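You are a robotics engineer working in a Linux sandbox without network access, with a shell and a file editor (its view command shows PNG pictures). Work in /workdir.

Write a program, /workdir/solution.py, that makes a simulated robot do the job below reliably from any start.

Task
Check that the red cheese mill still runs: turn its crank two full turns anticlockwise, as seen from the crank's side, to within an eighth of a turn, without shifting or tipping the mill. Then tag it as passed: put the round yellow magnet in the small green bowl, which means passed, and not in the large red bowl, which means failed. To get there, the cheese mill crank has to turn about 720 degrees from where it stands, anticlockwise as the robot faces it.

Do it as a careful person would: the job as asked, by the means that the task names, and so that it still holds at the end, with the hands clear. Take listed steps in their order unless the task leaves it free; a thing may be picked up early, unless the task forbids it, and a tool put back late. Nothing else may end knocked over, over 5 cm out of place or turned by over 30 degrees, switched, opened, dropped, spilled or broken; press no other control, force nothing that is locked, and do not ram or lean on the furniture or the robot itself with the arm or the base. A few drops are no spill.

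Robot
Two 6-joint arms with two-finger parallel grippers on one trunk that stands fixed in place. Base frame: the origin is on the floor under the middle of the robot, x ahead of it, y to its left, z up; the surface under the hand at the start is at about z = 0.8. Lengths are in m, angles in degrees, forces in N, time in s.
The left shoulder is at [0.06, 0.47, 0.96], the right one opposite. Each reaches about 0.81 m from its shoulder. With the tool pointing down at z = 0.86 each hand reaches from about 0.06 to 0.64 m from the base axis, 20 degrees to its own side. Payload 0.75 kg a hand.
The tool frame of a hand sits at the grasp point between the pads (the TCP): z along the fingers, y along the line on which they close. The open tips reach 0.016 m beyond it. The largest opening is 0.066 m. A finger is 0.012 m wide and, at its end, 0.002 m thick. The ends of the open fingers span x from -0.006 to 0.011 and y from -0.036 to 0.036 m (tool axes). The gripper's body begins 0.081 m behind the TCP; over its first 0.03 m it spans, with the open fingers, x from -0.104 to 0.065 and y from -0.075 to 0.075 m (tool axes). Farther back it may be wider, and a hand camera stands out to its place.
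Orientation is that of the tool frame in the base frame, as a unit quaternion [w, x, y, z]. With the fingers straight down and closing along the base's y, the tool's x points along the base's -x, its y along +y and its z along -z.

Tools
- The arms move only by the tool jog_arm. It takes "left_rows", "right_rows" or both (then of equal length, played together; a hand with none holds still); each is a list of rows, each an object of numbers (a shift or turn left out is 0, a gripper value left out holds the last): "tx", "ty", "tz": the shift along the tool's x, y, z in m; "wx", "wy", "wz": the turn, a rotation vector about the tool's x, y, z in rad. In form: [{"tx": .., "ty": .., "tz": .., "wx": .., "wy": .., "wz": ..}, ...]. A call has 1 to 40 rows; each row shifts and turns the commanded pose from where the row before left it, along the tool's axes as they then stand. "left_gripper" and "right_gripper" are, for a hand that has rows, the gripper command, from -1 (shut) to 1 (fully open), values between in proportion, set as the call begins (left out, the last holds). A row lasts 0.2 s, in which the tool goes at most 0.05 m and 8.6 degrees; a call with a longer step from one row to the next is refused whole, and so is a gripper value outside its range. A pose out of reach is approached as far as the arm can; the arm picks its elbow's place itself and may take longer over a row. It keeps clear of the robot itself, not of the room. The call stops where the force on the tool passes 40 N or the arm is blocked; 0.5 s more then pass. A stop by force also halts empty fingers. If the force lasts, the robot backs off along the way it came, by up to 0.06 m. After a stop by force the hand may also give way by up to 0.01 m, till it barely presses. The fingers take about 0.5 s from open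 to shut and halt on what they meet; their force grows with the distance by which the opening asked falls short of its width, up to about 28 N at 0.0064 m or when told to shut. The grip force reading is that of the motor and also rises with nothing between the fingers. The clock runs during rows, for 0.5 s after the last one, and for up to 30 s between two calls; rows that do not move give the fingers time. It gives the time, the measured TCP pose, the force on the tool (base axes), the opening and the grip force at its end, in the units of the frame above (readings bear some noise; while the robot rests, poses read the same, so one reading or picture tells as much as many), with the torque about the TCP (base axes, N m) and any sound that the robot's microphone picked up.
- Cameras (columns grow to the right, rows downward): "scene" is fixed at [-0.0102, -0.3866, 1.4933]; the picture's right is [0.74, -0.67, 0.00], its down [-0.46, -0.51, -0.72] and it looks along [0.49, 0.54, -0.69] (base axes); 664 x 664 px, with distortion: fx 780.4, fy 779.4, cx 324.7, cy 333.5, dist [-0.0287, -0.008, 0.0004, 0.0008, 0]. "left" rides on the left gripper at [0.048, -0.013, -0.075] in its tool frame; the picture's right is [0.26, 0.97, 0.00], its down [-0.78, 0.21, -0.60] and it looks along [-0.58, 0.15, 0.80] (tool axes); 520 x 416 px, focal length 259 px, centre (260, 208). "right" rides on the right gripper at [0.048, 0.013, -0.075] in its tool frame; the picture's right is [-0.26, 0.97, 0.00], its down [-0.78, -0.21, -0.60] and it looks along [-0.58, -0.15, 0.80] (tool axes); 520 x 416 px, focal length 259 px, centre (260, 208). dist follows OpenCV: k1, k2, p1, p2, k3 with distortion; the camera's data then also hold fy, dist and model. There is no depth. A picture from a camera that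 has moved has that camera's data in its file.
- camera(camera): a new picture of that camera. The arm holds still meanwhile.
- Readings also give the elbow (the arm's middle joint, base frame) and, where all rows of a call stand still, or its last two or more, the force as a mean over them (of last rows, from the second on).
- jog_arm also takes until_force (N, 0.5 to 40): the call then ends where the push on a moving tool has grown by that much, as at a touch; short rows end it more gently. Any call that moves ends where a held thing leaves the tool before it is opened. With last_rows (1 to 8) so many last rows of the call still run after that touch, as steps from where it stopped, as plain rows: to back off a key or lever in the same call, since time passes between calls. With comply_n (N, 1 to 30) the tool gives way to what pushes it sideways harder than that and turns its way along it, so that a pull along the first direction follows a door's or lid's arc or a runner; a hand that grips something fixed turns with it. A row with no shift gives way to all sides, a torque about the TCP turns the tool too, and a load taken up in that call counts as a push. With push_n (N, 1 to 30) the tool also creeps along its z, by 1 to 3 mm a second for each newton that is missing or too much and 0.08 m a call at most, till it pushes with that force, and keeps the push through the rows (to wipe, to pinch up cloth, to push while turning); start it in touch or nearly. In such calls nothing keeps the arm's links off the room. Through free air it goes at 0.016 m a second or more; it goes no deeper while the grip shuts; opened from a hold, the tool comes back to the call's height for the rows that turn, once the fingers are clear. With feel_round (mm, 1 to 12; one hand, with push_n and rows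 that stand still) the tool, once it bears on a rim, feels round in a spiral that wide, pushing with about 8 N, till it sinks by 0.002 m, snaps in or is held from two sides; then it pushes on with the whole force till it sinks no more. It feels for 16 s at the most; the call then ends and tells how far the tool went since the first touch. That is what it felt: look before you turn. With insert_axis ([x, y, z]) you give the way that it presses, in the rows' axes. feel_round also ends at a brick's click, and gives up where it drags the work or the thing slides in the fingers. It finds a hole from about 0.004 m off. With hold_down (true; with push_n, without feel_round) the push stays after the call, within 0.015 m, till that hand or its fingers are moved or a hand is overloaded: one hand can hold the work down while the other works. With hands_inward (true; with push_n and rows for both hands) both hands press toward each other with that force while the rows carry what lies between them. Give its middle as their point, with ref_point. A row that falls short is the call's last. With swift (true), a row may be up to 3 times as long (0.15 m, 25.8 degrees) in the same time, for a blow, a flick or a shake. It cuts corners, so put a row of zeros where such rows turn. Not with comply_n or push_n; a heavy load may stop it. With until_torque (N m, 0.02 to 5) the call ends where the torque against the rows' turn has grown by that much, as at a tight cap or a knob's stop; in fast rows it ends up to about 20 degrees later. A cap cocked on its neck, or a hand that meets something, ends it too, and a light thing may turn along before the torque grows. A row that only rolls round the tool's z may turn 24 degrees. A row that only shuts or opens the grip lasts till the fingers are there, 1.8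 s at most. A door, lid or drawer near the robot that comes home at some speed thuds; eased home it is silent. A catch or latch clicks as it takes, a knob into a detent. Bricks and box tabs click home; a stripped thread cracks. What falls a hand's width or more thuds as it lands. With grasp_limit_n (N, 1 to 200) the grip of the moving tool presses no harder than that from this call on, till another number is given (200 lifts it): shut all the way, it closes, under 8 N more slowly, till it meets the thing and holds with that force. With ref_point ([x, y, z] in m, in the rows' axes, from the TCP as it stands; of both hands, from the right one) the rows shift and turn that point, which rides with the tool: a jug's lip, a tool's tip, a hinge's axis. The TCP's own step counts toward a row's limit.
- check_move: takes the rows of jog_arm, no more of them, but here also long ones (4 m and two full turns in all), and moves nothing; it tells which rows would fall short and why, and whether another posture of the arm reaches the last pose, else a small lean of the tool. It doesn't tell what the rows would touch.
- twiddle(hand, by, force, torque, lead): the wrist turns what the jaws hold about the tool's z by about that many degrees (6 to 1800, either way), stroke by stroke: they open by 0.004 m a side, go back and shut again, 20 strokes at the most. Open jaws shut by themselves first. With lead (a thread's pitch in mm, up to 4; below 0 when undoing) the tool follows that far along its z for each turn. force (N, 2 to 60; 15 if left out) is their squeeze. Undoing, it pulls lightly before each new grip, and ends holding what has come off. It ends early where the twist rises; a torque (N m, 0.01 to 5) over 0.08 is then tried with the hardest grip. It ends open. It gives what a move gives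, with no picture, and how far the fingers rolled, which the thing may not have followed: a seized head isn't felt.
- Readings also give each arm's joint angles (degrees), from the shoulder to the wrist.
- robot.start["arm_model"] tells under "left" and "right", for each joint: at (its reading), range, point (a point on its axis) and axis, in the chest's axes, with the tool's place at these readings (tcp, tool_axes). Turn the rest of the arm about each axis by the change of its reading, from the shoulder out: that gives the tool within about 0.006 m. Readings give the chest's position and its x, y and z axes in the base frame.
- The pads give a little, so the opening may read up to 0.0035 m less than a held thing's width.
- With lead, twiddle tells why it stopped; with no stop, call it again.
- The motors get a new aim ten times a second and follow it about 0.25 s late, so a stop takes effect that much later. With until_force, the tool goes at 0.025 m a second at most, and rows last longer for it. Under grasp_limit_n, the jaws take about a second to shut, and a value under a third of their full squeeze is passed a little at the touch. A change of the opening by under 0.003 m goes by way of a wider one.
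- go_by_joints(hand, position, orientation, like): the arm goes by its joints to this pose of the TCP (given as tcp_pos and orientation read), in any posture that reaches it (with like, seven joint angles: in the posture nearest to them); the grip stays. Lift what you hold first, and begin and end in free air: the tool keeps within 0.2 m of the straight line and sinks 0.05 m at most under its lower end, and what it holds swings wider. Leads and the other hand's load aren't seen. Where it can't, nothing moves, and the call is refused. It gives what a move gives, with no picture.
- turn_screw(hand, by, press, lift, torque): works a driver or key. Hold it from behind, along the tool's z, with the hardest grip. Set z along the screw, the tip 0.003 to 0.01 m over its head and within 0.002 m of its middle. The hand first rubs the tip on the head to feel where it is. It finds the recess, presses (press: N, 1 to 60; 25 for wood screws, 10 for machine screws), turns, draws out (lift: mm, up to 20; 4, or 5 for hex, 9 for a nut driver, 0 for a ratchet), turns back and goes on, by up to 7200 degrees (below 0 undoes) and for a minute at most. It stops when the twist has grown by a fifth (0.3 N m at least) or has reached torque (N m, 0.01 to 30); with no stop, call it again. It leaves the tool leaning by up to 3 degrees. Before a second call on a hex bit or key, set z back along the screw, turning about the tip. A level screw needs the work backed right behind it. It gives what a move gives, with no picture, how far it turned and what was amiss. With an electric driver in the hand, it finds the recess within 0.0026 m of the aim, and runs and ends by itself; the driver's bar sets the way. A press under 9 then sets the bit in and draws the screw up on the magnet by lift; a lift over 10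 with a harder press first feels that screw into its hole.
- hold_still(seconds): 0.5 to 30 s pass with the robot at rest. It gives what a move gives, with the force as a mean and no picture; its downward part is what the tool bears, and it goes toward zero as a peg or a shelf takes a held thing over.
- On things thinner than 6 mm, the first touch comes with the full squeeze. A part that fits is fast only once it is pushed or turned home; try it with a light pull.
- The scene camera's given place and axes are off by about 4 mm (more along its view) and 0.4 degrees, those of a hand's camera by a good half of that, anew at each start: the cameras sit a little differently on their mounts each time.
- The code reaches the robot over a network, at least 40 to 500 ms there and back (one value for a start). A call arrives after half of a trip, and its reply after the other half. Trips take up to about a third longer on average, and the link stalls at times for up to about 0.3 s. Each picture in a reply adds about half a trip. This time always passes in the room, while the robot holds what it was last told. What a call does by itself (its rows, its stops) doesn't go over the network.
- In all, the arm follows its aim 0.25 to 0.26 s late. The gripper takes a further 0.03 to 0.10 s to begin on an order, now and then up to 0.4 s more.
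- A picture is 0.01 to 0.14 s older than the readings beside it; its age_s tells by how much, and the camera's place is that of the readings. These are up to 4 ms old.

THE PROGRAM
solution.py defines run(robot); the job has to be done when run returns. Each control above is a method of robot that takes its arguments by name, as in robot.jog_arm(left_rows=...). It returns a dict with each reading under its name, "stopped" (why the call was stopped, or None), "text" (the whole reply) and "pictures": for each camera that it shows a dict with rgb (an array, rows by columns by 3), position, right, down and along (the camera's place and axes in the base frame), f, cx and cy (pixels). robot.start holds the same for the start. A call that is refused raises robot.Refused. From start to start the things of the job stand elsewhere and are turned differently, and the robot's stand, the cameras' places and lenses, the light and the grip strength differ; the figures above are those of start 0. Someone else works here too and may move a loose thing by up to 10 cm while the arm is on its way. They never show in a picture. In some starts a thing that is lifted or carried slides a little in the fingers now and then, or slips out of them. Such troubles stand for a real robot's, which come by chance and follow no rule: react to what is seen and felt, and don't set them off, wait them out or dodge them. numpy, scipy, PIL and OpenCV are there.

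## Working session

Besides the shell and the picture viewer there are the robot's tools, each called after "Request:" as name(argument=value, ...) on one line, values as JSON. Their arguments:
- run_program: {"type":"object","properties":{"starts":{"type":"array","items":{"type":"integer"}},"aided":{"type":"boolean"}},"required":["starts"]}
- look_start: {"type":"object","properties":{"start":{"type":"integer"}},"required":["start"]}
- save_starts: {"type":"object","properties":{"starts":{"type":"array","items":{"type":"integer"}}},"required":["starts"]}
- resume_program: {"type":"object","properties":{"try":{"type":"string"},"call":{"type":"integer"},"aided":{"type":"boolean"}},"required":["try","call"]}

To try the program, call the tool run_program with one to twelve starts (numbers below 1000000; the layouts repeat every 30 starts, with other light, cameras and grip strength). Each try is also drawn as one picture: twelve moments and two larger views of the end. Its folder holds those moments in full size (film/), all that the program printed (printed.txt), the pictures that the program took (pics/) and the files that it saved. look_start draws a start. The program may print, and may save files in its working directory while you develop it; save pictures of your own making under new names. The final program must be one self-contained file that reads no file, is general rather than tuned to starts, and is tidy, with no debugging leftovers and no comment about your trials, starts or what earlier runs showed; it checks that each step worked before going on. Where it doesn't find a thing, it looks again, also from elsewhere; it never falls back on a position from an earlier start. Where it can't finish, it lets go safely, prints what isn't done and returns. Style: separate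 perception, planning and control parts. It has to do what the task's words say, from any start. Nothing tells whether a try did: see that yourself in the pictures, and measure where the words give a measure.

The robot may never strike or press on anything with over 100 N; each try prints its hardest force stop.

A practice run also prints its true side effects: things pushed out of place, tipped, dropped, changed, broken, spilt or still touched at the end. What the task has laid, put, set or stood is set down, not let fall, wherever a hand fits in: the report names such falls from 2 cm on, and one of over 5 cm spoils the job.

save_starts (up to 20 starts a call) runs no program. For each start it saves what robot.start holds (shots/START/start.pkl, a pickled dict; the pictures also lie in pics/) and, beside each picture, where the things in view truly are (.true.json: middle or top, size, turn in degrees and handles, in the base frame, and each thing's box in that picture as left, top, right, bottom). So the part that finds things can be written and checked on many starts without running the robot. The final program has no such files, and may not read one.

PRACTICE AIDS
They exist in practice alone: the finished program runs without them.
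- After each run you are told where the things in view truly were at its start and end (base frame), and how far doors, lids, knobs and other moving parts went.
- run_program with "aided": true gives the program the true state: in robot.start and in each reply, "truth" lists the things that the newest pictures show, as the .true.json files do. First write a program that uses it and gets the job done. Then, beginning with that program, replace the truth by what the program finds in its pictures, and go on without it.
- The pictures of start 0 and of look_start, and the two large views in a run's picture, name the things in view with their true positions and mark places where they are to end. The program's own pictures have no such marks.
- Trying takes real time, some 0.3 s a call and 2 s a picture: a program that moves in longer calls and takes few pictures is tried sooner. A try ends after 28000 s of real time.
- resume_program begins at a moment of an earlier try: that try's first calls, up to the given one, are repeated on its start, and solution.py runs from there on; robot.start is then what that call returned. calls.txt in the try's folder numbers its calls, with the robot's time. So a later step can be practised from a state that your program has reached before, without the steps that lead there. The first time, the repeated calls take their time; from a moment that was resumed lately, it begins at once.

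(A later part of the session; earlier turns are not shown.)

View /workdir/v.png

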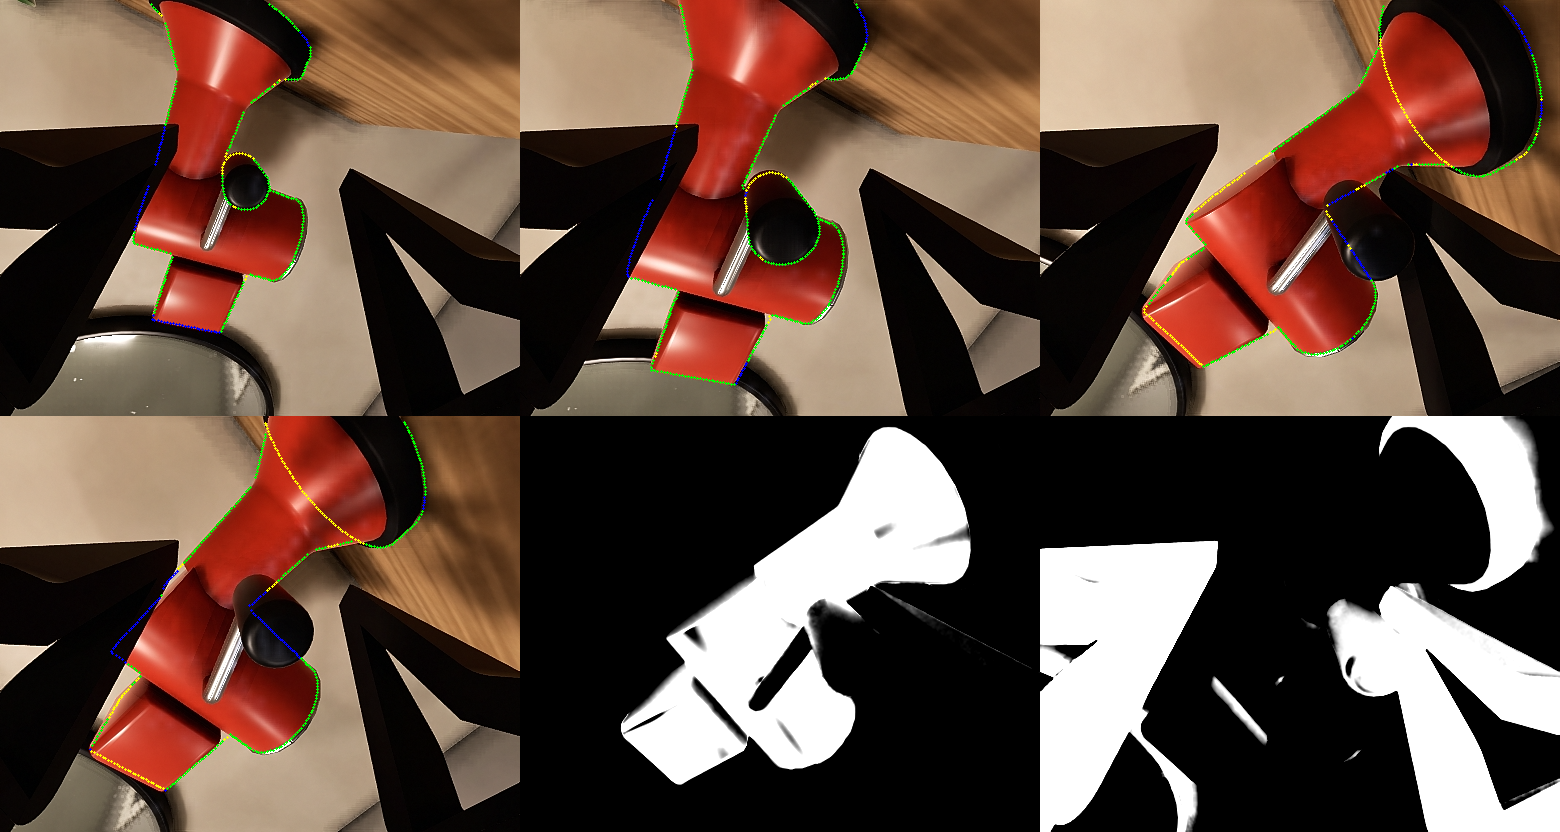

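```bash
cd /workdir && ls && wc -l src/*.py && cat build.sh && cat dev.py && cat src/10_head.py src/20_things.py src/30_view.py
```

```text
build.sh
calib.py
clean.py
dbg.py
dev.py
exp.py
kin0.py
lib0.py
m0.png
m1.png
m2.png
mont.py
per0.py
pics
runs
shots
solution.py
src
start0
summ.py
t.py
v.png
   68 src/10_head.py
   69 src/20_things.py
  176 src/30_view.py
   82 src/40_find.py
  124 src/50_kin.py
  108 src/70_arm.py
   91 src/80_crank.py
    9 src/95_main.py
  727 total
#!/bin/bash
cd /workdir; cat src/*.py > clean.py
if [ "$1" = final ]; then cp clean.py solution.py; else cat clean.py dev.py > solution.py; fi
python3 -c "import ast;ast.parse(open('/workdir/solution.py').read())"


# ---- development wrapper (not part of the final program)
import pickle as _pk, traceback as _tb, time as _time
np.set_printoptions(precision=4, suppress=True, linewidth=200)
_LOG = []; _TXT = []; _ST = {}
def note(*a): _TXT.append(' '.join(str(x) for x in a))
def _truth(name):
    for t in _ST.get('truth') or []:
        if name in t['name']: return t
class _Spy:
    def __init__(s, r): s._r = r; s.start = r.start; s.Refused = r.Refused; s.n = 0
    def __getattr__(s, name):
        def call(**kw):
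            rep = getattr(s._r, name)(**kw); s.n += 1
            if rep.get('truth'): _ST['truth'] = rep['truth']
            if 'clock' in rep: _ST['clock'] = rep['clock']
            _ST['n'] = s.n
            _LOG.append(dict(n=s.n, call=name, args=kw, reply=rep))
            if rep.get('stopped'): note('  STOP', s.n, rep['stopped'])
            if 'sound' in rep.get('text', '').lower() or 'hear' in rep.get('text', '').lower():
                note('  SOUND', s.n, [l for l in rep['text'].split('\n') if 'sound' in l.lower() or 'hear' in l.lower()])
            return rep
        return call
def _after(cls, name, fn):
    old = getattr(cls, name)
    def new(self, *a, **k):
        out = old(self, *a, **k); fn(self, out, *a, **k); return out
    setattr(cls, name, new)
def _track(job, ok, expected, within):
    c, m = _truth('crank'), _truth('rotary')
    if job.mill is None: return note('track failed')
    w = job.kinematics.wrist_of(*job.arm.pose()) - wrist_on_shaft(job.kinematics, job.mill)
    note(f"#{_ST['n']} t={_ST['clock']:.0f} ok={int(ok)} exp {expected:.0f} seen {job.mill.angle:.1f}", f"true {c['now']}" if c else '', 'knob', np.round(job.knob_in_hand() * 1000), 'wrist', np.round(job.mill.R.T @ w * 1000),
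         'roll', round(job.arm.joints()[5]), (m['centre'], m['yaw'], m['tilt']) if m else '')
_after(CrankJob, 'track', _track)
_run = run
def run(robot):
    t0 = _time.process_time()
    try: _run(_Spy(robot))
    except Exception: print(_tb.format_exc())
    finally:
        note('cpu', _time.process_time() - t0)
        _pk.dump((robot.start, _LOG), open('log.pkl', 'wb')); open('notes.txt', 'w').write('\n'.join(_TXT) + '\n')
"""Turn the cheese mill's crank twice, then put the yellow magnet in the green bowl.

The mill stands loose, so its knob is never clamped: one finger of the open hand pushes it round
while the hand rolls along with the crank. Hand cameras guide every contact, because the fingers
lie up to a few centimetres from where the joint readings put them.

Units: metres and degrees. A pose is a position p and a rotation matrix R in the base frame.
"""
from dataclasses import dataclass, replace

import cv2
import numpy as np
from scipy.spatial.transform import Rotation

COUNTER_Z = 0.8
WANTED_TURN = 720.0
UP = np.array([0.0, 0.0, 1.0])


class Failed(Exception):
    """A step could not be done."""


# ======================================================================================
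# Geometry
# ======================================================================================

def unit(v):
    return np.asarray(v, float) / np.linalg.norm(v)


def turn(axis, angle):
    return Rotation.from_rotvec(unit(axis) * np.radians(angle)).as_matrix()


def wrap(angle):
    return (angle + 180.0) % 360.0 - 180.0


def signed_angle(a, b, axis):
    """The angle about the unit axis that takes a toward b."""
    a, b = a - axis * (a @ axis), b - axis * (b @ axis)
    return np.degrees(np.arctan2(np.cross(a, b) @ axis, a @ b))


def angle_between(R1, R2):
    return np.degrees(np.arccos(np.clip((np.trace(R1.T @ R2) - 1) / 2, -1, 1)))


def frame(z, toward_x):
    """The rotation with this z axis whose x axis lies nearest to toward_x."""
    z = unit(z)
    y = unit(np.cross(z, toward_x))
    return np.column_stack([np.cross(y, z), y, z])


def ring(axis, centre, radius, count=36):
    """Points of a circle about the x, y or z axis (0, 1 or 2)."""
    angle = np.linspace(0, 2 * np.pi, count, endpoint=False)
    flat = radius * np.column_stack([np.zeros(count), np.cos(angle), np.sin(angle)])
    return np.roll(flat, axis, axis=1) + centre


def lathe(axis, through, profile):
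    """Points of a turned shape from its profile of (place along the axis, radius)."""
    return np.vstack([ring(axis, np.add(through, np.eye(3)[axis] * at), r) for at, r in profile])


# ======================================================================================
# Perception: the things, as convex parts of one colour each
# ======================================================================================

@dataclass(frozen=True)
class Thing:
    """Something that stands on the counter; its own frame has its origin there, z up."""
    p: np.ndarray
    R: np.ndarray

    def place(self, points):
        return np.asarray(points) @ self.R.T + self.p

    def local(self, points):
        return (points - self.p) @ self.R

    def parts(self):
        return [(colour, self.place(points)) for colour, points in self.PARTS]

    def moved(self, change, about):
        """Shifted by change[:3] and turned about a point by the rotation vector change[3:6]."""
        spin = Rotation.from_rotvec(change[3:6], degrees=True).as_matrix()
        return replace(self, p=about + spin @ (self.p - about) + change[:3], R=spin @ self.R)


@dataclass(frozen=True)
class Mill(Thing):
    """The crank lies on the -x side; its angle counts anticlockwise from hanging down."""
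    angle: float = 0.0

    SHAFT_Z = 0.148
    KNOB_X = -0.088
    KNOB_RADIUS = 0.011
    CRANK_RADIUS = 0.06
    FOOT = np.array([0.0, -0.03, 0.0])
    PARTS = [
        ("red", lathe(2, FOOT, [(0.0125, 0.050), (0.053, 0.025)])),
        ("red", lathe(2, FOOT, [(0.048, 0.027), (0.135, 0.024)])),
        ("red", lathe(1, [0, 0, SHAFT_Z], [(-0.05, 0.0405), (0.0735, 0.0405)])),
        ("red", np.array([[x, y, z] for x in (-0.03, 0.03) for y in (-0.017, 0.046)
                          for z in (0.18, 0.2455)])),
        ("black", lathe(2, FOOT, [(0.001, 0.0577), (0.015, 0.0577)])),
    ]
    KNOB = lathe(0, [KNOB_X, 0, 0], [(-0.02, 0.008), (-0.017, 0.0107), (0.018, 0.0107), (0.02, 0.009)])

    def parts(self):
        return super().parts() + [("black", self.knob_points(self.angle))]

    def moved(self, change, about):
        return replace(super().moved(change, about), angle=self.angle + change[6])

    def axis(self):
        """The shaft's direction, out of the mill."""
        return -self.R[:, 0]

    def hub(self):
        """The middle of the circle that the knob runs on."""
        return self.place([self.KNOB_X, 0, self.SHAFT_Z])

    def radial(self, angle):
        return self.R @ [0, -np.sin(np.radians(angle)), -np.cos(np.radians(angle))]

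    def knob(self, angle):
        return self.hub() + self.CRANK_RADIUS * self.radial(angle)

    def knob_points(self, angle):
        return self.place(self.KNOB + [0, 0, self.SHAFT_Z]) + self.CRANK_RADIUS * self.radial(angle)


# ======================================================================================
# Perception: pictures and outline fitting
# ======================================================================================

def soft(x, low, high):
    return np.clip((x - low) / (high - low), 0, 1).astype(np.float32)


def sample(image, uv):
    flat = uv.reshape(len(uv), -1, 2).astype(np.float32)
    return cv2.remap(image, flat, None, cv2.INTER_LINEAR).reshape(uv.shape[:-1])


class View:
    """One picture: its camera, and per colour how far each pixel is of it or clearly is not."""

    def __init__(self, picture, camera):
        self.on_hand = camera != "scene"
        self.origin = np.array(picture["position"], float)
        self.axes = np.array([picture["right"], picture["down"], picture["along"]], float)
        self.focal = np.array([picture["f"], picture.get("fy", picture["f"])])
        self.centre = np.array([picture["cx"], picture["cy"]])
        self.dist = np.array(picture.get("dist", np.zeros(5)), float)
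        self.size = np.array(picture["rgb"].shape[1::-1])
        self.inside, self.outside = self.colour_maps(picture["rgb"])

    @staticmethod
    def colour_maps(rgb):
        """Black may be the robot in front of a thing, so it is outside of no colour."""
        rgb = cv2.GaussianBlur(rgb[..., :3].astype(np.float32), (0, 0), 0.8)
        r, g, b = cv2.split(rgb)
        value = rgb.max(axis=2)
        light = np.percentile(value, 80)
        greenness = (2 * g - r - b) / (r + g + b + 20)
        warmth = (r - g) / (r + g + 12)
        inside = {
            "red": soft(-greenness, 0.12, 0.24) * soft(value, 0.12 * light, 0.25 * light),
            "yellow": soft(greenness, 0.08, 0.15) * soft(warmth, -0.02, 0.02),
            "green": soft(greenness, 0.08, 0.16) * soft(-warmth, 0.0, 0.06),
        }
        lit = np.maximum(soft(value, 0.2 * light, 0.36 * light), inside["red"])
        outside = {colour: lit * (1 - share) for colour, share in inside.items()}
        inside["black"], outside["black"] = 1 - lit, lit
        return inside, outside

    def project(self, points):
        """Pixels and depths of points."""
        local = (np.asarray(points) - self.origin) @ self.axes.T
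        depth = local[..., 2]
        xy = local[..., :2] / np.maximum(depth, 1e-3)[..., None]
        if self.dist.any():
            k1, k2, p1, p2, k3 = self.dist
            x, y = np.clip(xy[..., 0], -1, 1), np.clip(xy[..., 1], -1, 1)
            r2 = x * x + y * y
            gain = r2 * (k1 + r2 * (k2 + r2 * k3))
            xy = xy + np.stack([x * gain + 2 * p1 * x * y + p2 * (r2 + 2 * x * x),
                                y * gain + 2 * p2 * x * y + p1 * (r2 + 2 * y * y)], axis=-1)
        return xy * self.focal + self.centre, depth

    def ray(self, uv):
        xy = (np.asarray(uv, float) - self.centre) / self.focal
        xy = xy / (1 + self.dist[0] * (xy @ xy))
        return unit(np.append(xy, 1.0) @ self.axes)

    def shows(self, uv, margin=0):
        return ((uv >= margin) & (uv <= self.size - 1 - margin)).all(axis=-1)


class Silhouette:
    """The outline of one convex part in a view, sampled every few pixels."""

    def __init__(self, view, points, spacing=3.0):
        uv, depth = view.project(points)
        ahead = np.flatnonzero(depth > 0.01)
        if len(ahead) < 4:
            ahead = np.arange(len(points))
            uv = uv + 1e5
        order = ahead[cv2.convexHull(uv[ahead].astype(np.float32), returnPoints=False).ravel()]
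        sides = np.roll(uv[order], -1, axis=0) - uv[order]
        lengths = np.linalg.norm(sides, axis=1) + 1e-9
        self.side_normals = np.column_stack([sides[:, 1], -sides[:, 0]]) / lengths[:, None]
        self.side_offsets = (uv[order] * self.side_normals).sum(axis=1)
        run = np.append(0, np.cumsum(np.minimum(lengths, 600)))
        at = np.arange(0, run[-1], spacing)
        side = np.searchsorted(run, at, side="right") - 1
        self.first, self.second = order[side], np.roll(order, -1)[side]
        self.share = ((at - run[side]) / np.diff(run)[side])[:, None]
        self.normals = self.side_normals[side]
        self.uv = view.project(self.on(points))[0]

    def on(self, points):
        """The sampled places on the same part in another pose."""
        return points[self.first] * (1 - self.share) + points[self.second] * self.share

    def beyond(self, uv):
        """How many pixels these places lie outside the outline."""
        return (uv @ self.side_normals.T - self.side_offsets).max(axis=1)


def find_edges(view, colour, uv, normals, reach):
    """Along each normal: the offset of the colour's edge, if one was found, if it may be hidden."""
    band = 6
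    steps = np.arange(-2 * reach - band, 2 * reach + band + 1) / 2
    line = uv[:, None] + steps[None, :, None] * normals[:, None]
    inner, outer = (np.cumsum(np.pad(sample(maps[colour], line), ((0, 0), (1, 0))), axis=1)
                    for maps in (view.inside, view.outside))
    before = (inner[:, band:] - inner[:, :-band])[:, :-band - 1] / band
    after = (outer[:, band:] - outer[:, :-band])[:, band + 1:] / band
    offsets, score = steps[band:-band], before * after
    best = np.argmax(score - 0.25 * np.abs(offsets) / reach, axis=1)
    found = score[np.arange(len(best)), best] > 0.4
    hidden = sample(view.inside["black"], uv + 3 * normals) > 0.5
    return offsets[best], found, hidden & ~found


def match_outline(view, parts, reach):
    """For each part: its silhouette and the free samples on it, with what find_edges tells."""
    silhouettes = [Silhouette(view, points) for _, points in parts]
    matches = []
    for index, ((colour, _), own) in enumerate(zip(parts, silhouettes)):
        free = view.shows(own.uv, 4)
        for other, (other_colour, points) in zip(silhouettes, parts):
            in_front = points is parts[-1][1] or index < len(parts) - 1
            if other is not own and in_front:
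                free &= other.beyond(own.uv) > 2
        free = np.flatnonzero(free)
        if len(free):
            edges = find_edges(view, colour, own.uv[free], own.normals[free], reach)
            matches.append((index, own, free) + edges)
    return matches


@dataclass(frozen=True)
class Fit:
    """A thing fitted to a view, with the counts of outline samples for and against it."""
    thing: Thing
    support: int
    against: int

    def agreement(self):
        return self.support / max(self.support + self.against, 1)


def judge(view, thing):
    support = against = 0
    for *_, found, hidden in match_outline(view, thing.parts(), 2):
        support += int(found.sum())
        against += int((~found & ~hidden).sum())
    return Fit(thing, support, against)


def fit_outline(view, guess, spread, reaches, about=None):
    """Move the guess till its outline lies on the picture's edges.

    spread is how far the guess may be off: in shift (3), in turn (3) and in crank angle.
    """
    about = guess.p if about is None else about
    spread = np.asarray(spread, float)
    loose = np.flatnonzero(spread)
    nudges = np.diag(spread)[loose] * 0.01
    change = np.zeros(len(spread))
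    for reach in reaches:
        parts = guess.moved(change, about).parts()
        nudged = [guess.moved(change + nudge, about).parts() for nudge in nudges]
        normal_matrix, gradient = np.eye(len(loose)), -change[loose] / spread[loose]
        for index, own, free, offsets, found, _ in match_outline(view, parts, reach):
            used, offsets = free[found], offsets[found]
            shifted = view.project([own.on(other[index][1])[used] for other in nudged])[0]
            slopes = ((shifted - own.uv[used]) * own.normals[used]).sum(axis=2).T / 0.01
            weights = min(0.2, 2.0 / reach ** 1.5) / (1 + (offsets / (0.5 * reach)) ** 2) ** 2
            normal_matrix += slopes.T @ (slopes * weights[:, None])
            gradient += slopes.T @ (weights * offsets)
        change[loose] += np.linalg.solve(normal_matrix, gradient) * spread[loose]
    return judge(view, guess.moved(change, about))
```

```bash
cd /workdir && cat src/40_find.py src/50_kin.py
```

```text
# ======================================================================================
# Perception: finding the mill
# ======================================================================================

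WIDE_SEARCH = (40, 30, 22, 16, 12, 8, 6, 4, 3, 3)


@dataclass(frozen=True)
class MillBody(Mill):
    """The mill without its crank, for as long as the crank's angle is unknown."""

    def parts(self):
        return super().parts()[:-1]


def fit_mill(view, guess, shift=0.015, tilt=3.0, yaw=3.0, crank=0.0, reaches=WIDE_SEARCH):
    """A hand camera's own errors turn the whole scene about the wrist, which lies behind it."""
    about = view.origin - 0.1 * view.axes[2] if view.on_hand else None
    return fit_outline(view, guess, [shift] * 3 + [tilt, tilt, yaw, crank], reaches, about)


def mill_guesses(view, count=4):
    """The places on the counter at which the mill's middle lines best cover red."""
    core = np.array([[0, -0.03, z] for z in np.arange(0.025, 0.13, 0.015)]
                    + [[0, y, 0.148] for y in np.arange(-0.035, 0.06, 0.015)]
                    + [[0, 0.015, z] for z in np.arange(0.18, 0.24, 0.015)])
    xs, ys = np.meshgrid(np.arange(0.3, 0.85, 0.01), np.arange(-0.5, 0.6, 0.01))
    places = np.column_stack([xs.ravel(), ys.ravel(), np.full(xs.size, COUNTER_Z)])
    evidence = cv2.GaussianBlur(view.inside["red"] - 0.5 * view.outside["red"], (0, 0), 3)
    guesses = []
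    for lift in (-0.02, 0.0, 0.02) if view.on_hand else (0.0,):
        score = sample(evidence, view.project(places[:, None] + core + lift * UP)[0]).mean(axis=1)
        for _ in range(count):
            best = np.argmax(score)
            if score[best] > 0.2:
                guesses.append((score[best], MillBody(places[best] + lift * UP, np.eye(3))))
            score[np.linalg.norm(places - places[best], axis=1) < 0.05] = -1
    return [guess for _, guess in sorted(guesses, key=lambda pair: -pair[0])[:2 * count]]


def is_mill(fit):
    return fit.support >= 50 and fit.agreement() >= 0.7 and fit.thing.R[2, 2] > np.cos(np.radians(15))


def find_mill_body(view, guess=None):
    """The mill's body, tried at the guess first and then anywhere on the counter; or None."""
    if guess is not None:
        fit = fit_mill(view, MillBody(guess.p, guess.R), tilt=3.0 if view.on_hand else 0.4)
        if is_mill(fit):
            return fit.thing
    for body in mill_guesses(view):
        for yaw in (0, -25, 25):
            start = replace(body, R=turn(UP, yaw))
            fit = fit_mill(view, start, 0.03, 3.0 if view.on_hand else 0.4, 12.0)
            if is_mill(fit):
                return fit.thing
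    return None


def knob_score(view, mill, angle):
    """The share of the knob's outline that shows as an edge, less the share that isn't black."""
    own = Silhouette(view, mill.knob_points(angle))
    if view.shows(own.uv, 4).mean() < 0.6:
        return -1.0
    offsets, found, _ = find_edges(view, "black", own.uv, own.normals, 4)
    middle = own.uv.mean(axis=0)
    filling = np.vstack([middle + share * (own.uv - middle) for share in (0.4, 0.75)])
    return (found * (1 - np.abs(offsets) / 8)).mean() - sample(view.outside["black"], filling).mean()


def find_mill(view, guess=None, expected=0.0, within=180.0):
    """The mill with its crank, whose angle is sought around the expected one; or None."""
    body = find_mill_body(view, guess)
    if body is None:
        return None
    angles = expected + np.arange(-within, within, 2.0)
    scores = [knob_score(view, body, angle) for angle in angles]
    mill = Mill(body.p, body.R, angles[np.argmax(scores)])
    mill = fit_mill(view, mill, 0.005, 1.5, 1.5, 5.0, (8, 6, 4, 3, 3)).thing
    return mill if knob_score(view, mill, mill.angle) > 0.2 else None


# ======================================================================================
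# Planning: kinematics
# ======================================================================================

JOINTS = [0, 1, 3, 4, 5, 6]
ROLL_LIMIT = 171.0


class Kinematics:
    """One arm in the base frame. Joints: waist, shoulder, elbow, forearm roll, pitch, roll."""

    def __init__(self, start, side):
        model = start["arm_model"][side]
        chest, origin = np.array(start["chest axes"]).T, np.array(start["chest position"])
        self.limits = np.array(model["range"])[JOINTS]
        self.points = np.array(model["point"])[JOINTS] @ chest.T + origin
        self.axes = np.array([unit(chest @ model["axis"][j]) for j in JOINTS])
        self.tcp = chest @ model["tcp"] + origin
        self.tool = Rotation.from_matrix(chest @ np.array(model["tool_axes"]).T).as_matrix()
        self.points, self.axes, self.tcp, self.tool = self.chain(-np.array(model["at"])[JOINTS])
        self.shoulder, self.elbow, self.wrist = self.points[[1, 2, 4]]
        self.upper_arm = np.linalg.norm(self.elbow - self.shoulder)
        self.forearm = np.linalg.norm(self.wrist - self.elbow)
        self.wrist_in_tool = self.tool.T @ (self.wrist - self.tcp)

    def chain(self, q):
        """The joints' points and axes and the tool's pose at the joint angles q."""
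        R, shift = np.eye(3), np.zeros(3)
        steps = Rotation.from_rotvec(self.axes * np.radians(q)[:, None]).as_matrix()
        points, axes = [], []
        for point, axis, step in zip(self.points, self.axes, steps):
            points.append(R @ point + shift)
            axes.append(R @ axis)
            shift = shift + R @ (point - step @ point)
            R = R @ step
        return np.array(points), np.array(axes), R @ self.tcp + shift, R @ self.tool

    def forward(self, q):
        return self.chain(q)[2:]

    def wrist_of(self, p, R):
        return p + R @ self.wrist_in_tool

    def inverse(self, p, R, flipped):
        """Joint angles with the wrist pitched down or (flipped) up; None if it is too far."""
        reach = self.wrist_of(p, R) - self.shoulder
        cosine = (reach @ reach - self.upper_arm ** 2 - self.forearm ** 2) / (2 * self.upper_arm * self.forearm)
        if abs(cosine) > 1:
            return None
        a, upper, fore = self.axes, self.elbow - self.shoulder, self.wrist - self.elbow
        waist = signed_angle(np.cross(a[1], UP), reach, a[0])
        elbow = np.degrees(np.arccos(cosine)) - signed_angle(upper, fore, a[2])
        shoulder = signed_angle(upper + turn(a[2], elbow) @ fore, turn(a[0], -waist) @ reach, a[1])
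        rest = (turn(a[0], waist) @ turn(a[1], shoulder + elbow)).T @ R @ self.tool.T
        pitch = np.degrees(np.arccos(np.clip(a[5] @ rest @ a[5], -1, 1))) * (-1 if flipped else 1)
        twist = signed_angle(turn(a[4], pitch) @ a[5], rest @ a[5], a[3])
        roll = signed_angle(a[4], (turn(a[3], twist) @ turn(a[4], pitch)).T @ rest @ a[4], a[5])
        return np.array([waist, shoulder, elbow, twist, pitch, roll])

    def allows(self, q, margin=3.0):
        return q is not None and bool(((q > self.limits[:, 0] + margin) & (q < self.limits[:, 1] - margin)).all())

    def line(self, q, p, R):
        """The joint path that takes the tool straight from q to a pose; None if there is none."""
        p0, R0 = self.forward(q)
        spin = Rotation.from_matrix(R0.T @ R).as_rotvec()
        count = int(max(np.linalg.norm(p - p0) / 0.02, angle_between(R0, R) / 5)) + 1
        path = [q]
        for share in np.arange(1, count + 1) / count:
            R_now = R0 @ Rotation.from_rotvec(share * spin).as_matrix()
            q_now = self.inverse(p0 + share * (p - p0), R_now, q[4] < 0)
            if not self.allows(q_now, 1.0) or np.abs(q_now - path[-1]).max() > 45:
                return None
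            path.append(q_now)
        return path[1:]


def leaning(azimuth, lean, roll=0.0):
    """A tool that leans from straight down toward a compass direction, fingers side by side."""
    down = np.diag([-1.0, 1.0, -1.0])
    return turn(UP, azimuth) @ turn([0, 1, 0], -lean) @ down @ turn(UP, roll)


# ======================================================================================
# Planning: the crank
# ======================================================================================

FORK_OPENING = 0.066
KNOB_IN_FORK = np.array([-0.002, 0.0, 0.0])
KNOB_ON_FINGER = KNOB_IN_FORK + [0, FORK_OPENING / 2 - Mill.KNOB_RADIUS, 0]
ROLL_LEAD = 12.0


def wrist_on_shaft(kinematics, mill, standoff=0.0):
    """From this place of the wrist, its own joints alone lead the fingers round the circle."""
    length = np.linalg.norm(KNOB_ON_FINGER - kinematics.wrist_in_tool)
    return mill.hub() + mill.axis() * (np.sqrt(length ** 2 - Mill.CRANK_RADIUS ** 2) + standoff)


def fork_joints(kinematics, mill, angle, in_hand, wrist, near_roll, standoff=0.0):
    """Joint angles that have the knob at in_hand, and the roll that this would ideally take.

    The ideal roll is the one within half a turn of near_roll; the joints keep to their limit.
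    """
    own = frame(in_hand - kinematics.wrist_in_tool, [1, 0, 0])
    toward = mill.knob(angle) + standoff * mill.axis() - wrist

    def solve(lead):
        R = frame(toward, mill.radial(angle + lead)) @ own.T
        q = kinematics.inverse(wrist - R @ kinematics.wrist_in_tool, R, flipped=True)
        if q is None:
            raise Failed("the crank is out of reach")
        q[5] = near_roll + wrap(q[5] - near_roll)
        return q

    ideal = solve(ROLL_LEAD)[5]
    excess = ideal - np.clip(ideal, -ROLL_LIMIT, ROLL_LIMIT)
    q = solve(ROLL_LEAD - excess)
    q[5] = np.clip(q[5], -ROLL_LIMIT, ROLL_LIMIT)
    if not kinematics.allows(q):
        raise Failed("the crank is out of reach")
    return q, ideal
```

```bash
cd /workdir && cat src/70_arm.py src/80_crank.py src/95_main.py dbg.py; ls runs runs/008*
```

```text
# ======================================================================================
# Control: one arm
# ======================================================================================

FULL_OPENING = 0.066
DEAD_BAND = np.array([0.2, 1.0, 0.48, 0.22, 0.25, 0.22])
MOST_ROWS = 40


def look(robot, camera):
    return View(robot.camera(camera=camera)["pictures"][camera], camera)


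class Arm:
    """Moves one arm along joint paths, allowing for the dead band that friction gives each joint."""

    def __init__(self, robot, side):
        self.robot, self.side = robot, side
        self.kinematics = Kinematics(robot.start, side)
        self.reply = robot.start
        self.reset_command()

    def reading(self, name):
        return self.reply[f"{self.side}_{name}"]

    def pose(self):
        w, x, y, z = self.reading("orientation")
        return np.array(self.reading("tcp_pos")), Rotation.from_quat([x, y, z, w]).as_matrix()

    def joints(self):
        """From the pose where that agrees with the joint readings, as it is read more finely."""
        read = np.array(self.reading("joint angles"))[JOINTS]
        solved = self.kinematics.inverse(*self.pose(), read[4] < 0)
        return solved if solved is not None and np.abs(solved - read).max() < 1 else read

    def opening(self):
        return self.reading("gripper_width")

    def look(self):
        return look(self.robot, self.side)

    def reset_command(self):
        self.command = self.joints()
        self.slack = np.zeros(6)

    def jog(self, commands, **options):
        """Play commanded joint angles as rows. False if the call was stopped."""
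        rows, (p, R) = [], self.kinematics.forward(self.command)
        for q in commands:
            p_next, R_next = self.kinematics.forward(q)
            step = np.append(R.T @ (p_next - p), Rotation.from_matrix(R.T @ R_next).as_rotvec())
            rows.append(dict(zip(("tx", "ty", "tz", "wx", "wy", "wz"), map(float, step))))
            p, R = p_next, R_next
        lag = self.command - self.joints()
        self.reply = self.robot.jog_arm(**{f"{self.side}_rows": rows}, **options)
        if self.reply["stopped"]:
            self.reset_command()
            return False
        self.command = commands[-1]
        self.slack = np.clip(self.slack + self.command - self.joints() - lag, -DEAD_BAND, DEAD_BAND)
        return True

    def subdivide(self, start, path, step, angle):
        """Split a joint path so that the tool goes at most step and turns at most angle in a row."""
        fine = []
        for q in path:
            (p0, R0), (p1, R1) = self.kinematics.forward(start), self.kinematics.forward(q)
            swing = max(angle_between(R0, R1), np.abs(q - start).max() / 1.3)
            count = int(max(np.linalg.norm(p1 - p0) / step, swing / angle)) + 1
            fine += [start + (q - start) * k / count for k in range(1, count + 1)]
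            start = q
        return fine

    def follow(self, path, step=0.021, angle=6.0, **options):
        """Go through a list of joint angles. False if something stopped the arm."""
        here = self.joints()
        slack, sag = self.slack, self.command - here - self.slack
        commands = []
        for q in self.subdivide(here, path, step, angle):
            slack = np.clip(slack + 25 * DEAD_BAND * (q - here), -DEAD_BAND, DEAD_BAND)
            commands.append(q + sag + slack)
            here = q
        commands = self.subdivide(self.command, commands, 0.04, 7.5)
        return all(self.jog(commands[k:k + MOST_ROWS], **options) for k in range(0, len(commands), MOST_ROWS))

    def move(self, p, R, step=0.021, **options):
        """Go straight to a pose. False if something stopped the arm."""
        path = self.kinematics.line(self.joints(), p, R)
        if path is None:
            raise Failed(f"the {self.side} arm cannot go straight to {np.round(p, 2)}")
        return self.follow(path, step, **options)

    def change_posture(self, q):
        """Go by the joints, as is needed to flip the wrist."""
        p, R = self.kinematics.forward(q)
        x, y, z, w = Rotation.from_matrix(R).as_quat()
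        self.reply = self.robot.go_by_joints(hand=self.side, position=p.tolist(), orientation=[w, x, y, z],
                                             like=np.insert(q, 2, 0.0).tolist())
        self.reset_command()
        if self.reply["stopped"] or np.abs(self.joints() - q).max() > 15:
            raise Failed(f"the {self.side} arm did not change its posture")
        self.command = q

    def grip(self, opening, **options):
        order = float(np.clip(2 * opening / FULL_OPENING - 1, -1, 1))
        return self.jog([self.command] * 3, **{f"{self.side}_gripper": order}, **options)


# ======================================================================================
# Control: turning the crank
# ======================================================================================

class CrankJob:
    """Turns the crank with the left hand in strokes, each as long as the wrist can roll."""

    STEP = 30.0
    CLOSE_ENOUGH = 5.0
    CLEAR_STANDOFF = 0.065

    def __init__(self, arm):
        self.arm, self.kinematics = arm, arm.kinematics
        self.mill = None
        self.first_angle = None

    def turned(self):
        return 0.0 if self.first_angle is None else self.mill.angle - self.first_angle

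    def left_to_turn(self):
        return WANTED_TURN - self.turned()

    def track(self, expected, within):
        """Look at the mill again. False if it or its knob does not show."""
        mill = find_mill(self.arm.look(), self.mill, expected, within)
        if mill is not None:
            self.mill = mill
        return mill is not None

    def knob_in_hand(self):
        p, R = self.arm.pose()
        return R.T @ (self.mill.knob(self.mill.angle) - p)

    def survey(self):
        """Find the mill from well back, looking along the counter from several places."""
        for y, z, azimuth in ((0.15, 0.97, 0), (0.05, 0.97, -10), (0.25, 0.97, 5), (0.1, 1.03, 0)):
            self.arm.move(np.array([0.26, y, z]), leaning(azimuth, 65))
            if self.track(0.0, 180):
                return
        raise Failed("the mill's crank was not found")

    def aim(self, standoff, step=0.021):
        """Put the fork so far before the knob, with the roll that leaves room for a stroke."""
        wrist = wrist_on_shaft(self.kinematics, self.mill, standoff)
        q, _ = fork_joints(self.kinematics, self.mill, self.mill.angle, KNOB_IN_FORK, wrist, -8.0, standoff)
        return self.arm.follow([q], step)

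    def engage(self):
        for standoff, step in ((self.CLEAR_STANDOFF, 0.021), (0.045, 0.008), (0.0, 0.006)):
            if not (self.aim(standoff, step) and self.track(self.mill.angle, 60)):
                return False
            if self.first_angle is None:
                self.first_angle = self.mill.angle
        return True

    def stroke(self):
        while self.left_to_turn() > self.CLOSE_ENOUGH:
            wrist = self.kinematics.wrist_of(*self.arm.pose())
            ideal = wrist_on_shaft(self.kinematics, self.mill)
            miss = self.mill.R.T @ (wrist - ideal)
            if abs(miss[0]) > 0.005 or np.linalg.norm(miss[1:]) > 0.015:
                wrist = ideal
            path, roll, angle = [], self.arm.joints()[5], self.mill.angle
            for angle in self.mill.angle + np.linspace(0, min(self.STEP, self.left_to_turn()), 7)[1:]:
                q, roll = fork_joints(self.kinematics, self.mill, angle, KNOB_ON_FINGER, wrist, roll)
                path.append(q)
                if roll > 178:
                    break
            if not (self.arm.follow(path, step=0.006) and self.track(angle, 50)):
                return
            if roll > 178 or self.mill.angle < angle - 15:
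                return

    def disengage(self):
        p, R = self.arm.pose()
        p = p + R[:, 1] * 0.008
        self.arm.move(p, R, 0.006)
        self.arm.move(p + self.mill.axis() * self.CLEAR_STANDOFF, R, 0.008)

    def run(self):
        self.survey()
        for _ in range(4):
            if self.engage():
                self.stroke()
            self.disengage()
            self.track(self.mill.angle, 90)
            if self.left_to_turn() < 15:
                return
        raise Failed("the crank")


def run(robot):
    left, right = Arm(robot, "left"), Arm(robot, "right")
    right.move(np.array([0.22, -0.35, 1.08]), leaning(0, 0))
    left.move(np.array([0.2, 0.25, 1.12]), leaning(0, 0))
    left.change_posture(left.kinematics.inverse(np.array([0.26, 0.15, 1.06]), leaning(0, 65), True))
    try:
        CrankJob(left).run()
    except Failed as e:
        print(e)
from clean import *
import pickle,sys
np.set_printoptions(precision=3,suppress=True,linewidth=200)
def draw(v,rgb,thing):
    im=rgb[...,::-1].copy()
    if thing is not None:
        for _,own,free,off,found,hid in match_outline(v,thing.parts(),2):
            for u,f,h in zip(own.uv[free],found,hid): cv2.circle(im,tuple(np.round(u).astype(int)),1,(0,255,0) if f else (255,0,0) if h else (0,255,255),-1)
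    return im
def tile(ims,cols,out='v.png',s=1):
    H=max(i.shape[0] for i in ims);W=max(i.shape[1] for i in ims)
    ims=[cv2.copyMakeBorder(i,0,H-i.shape[0],0,W-i.shape[1],0) for i in ims]
    while len(ims)%cols: ims.append(np.zeros_like(ims[0]))
    cv2.imwrite(out,cv2.resize(np.vstack([np.hstack(ims[i:i+cols]) for i in range(0,len(ims),cols)]),None,fx=s,fy=s,interpolation=cv2.INTER_AREA))
def shots(run,cam=None):
    st,log=pickle.load(open(f'runs/{run}/log.pkl','rb'))
    for e in log:
        if e['call']=='camera' and cam in (None,e['args']['camera']):
            c=e['args']['camera'];p=e['reply']['pictures'][c];yield e['n'],View(p,c),p['rgb'],e['reply'].get('truth')
runs:
003_start3
004_start3
005_start3
006_start14
006_start16
006_start18
006_start24
006_start3
006_start34
007_start14
007_start29
007_start5
008_start3

runs/008_start3:
calls.txt
film
film.png
log.pkl
notes.txt
pics
printed.txt
solution.py
```

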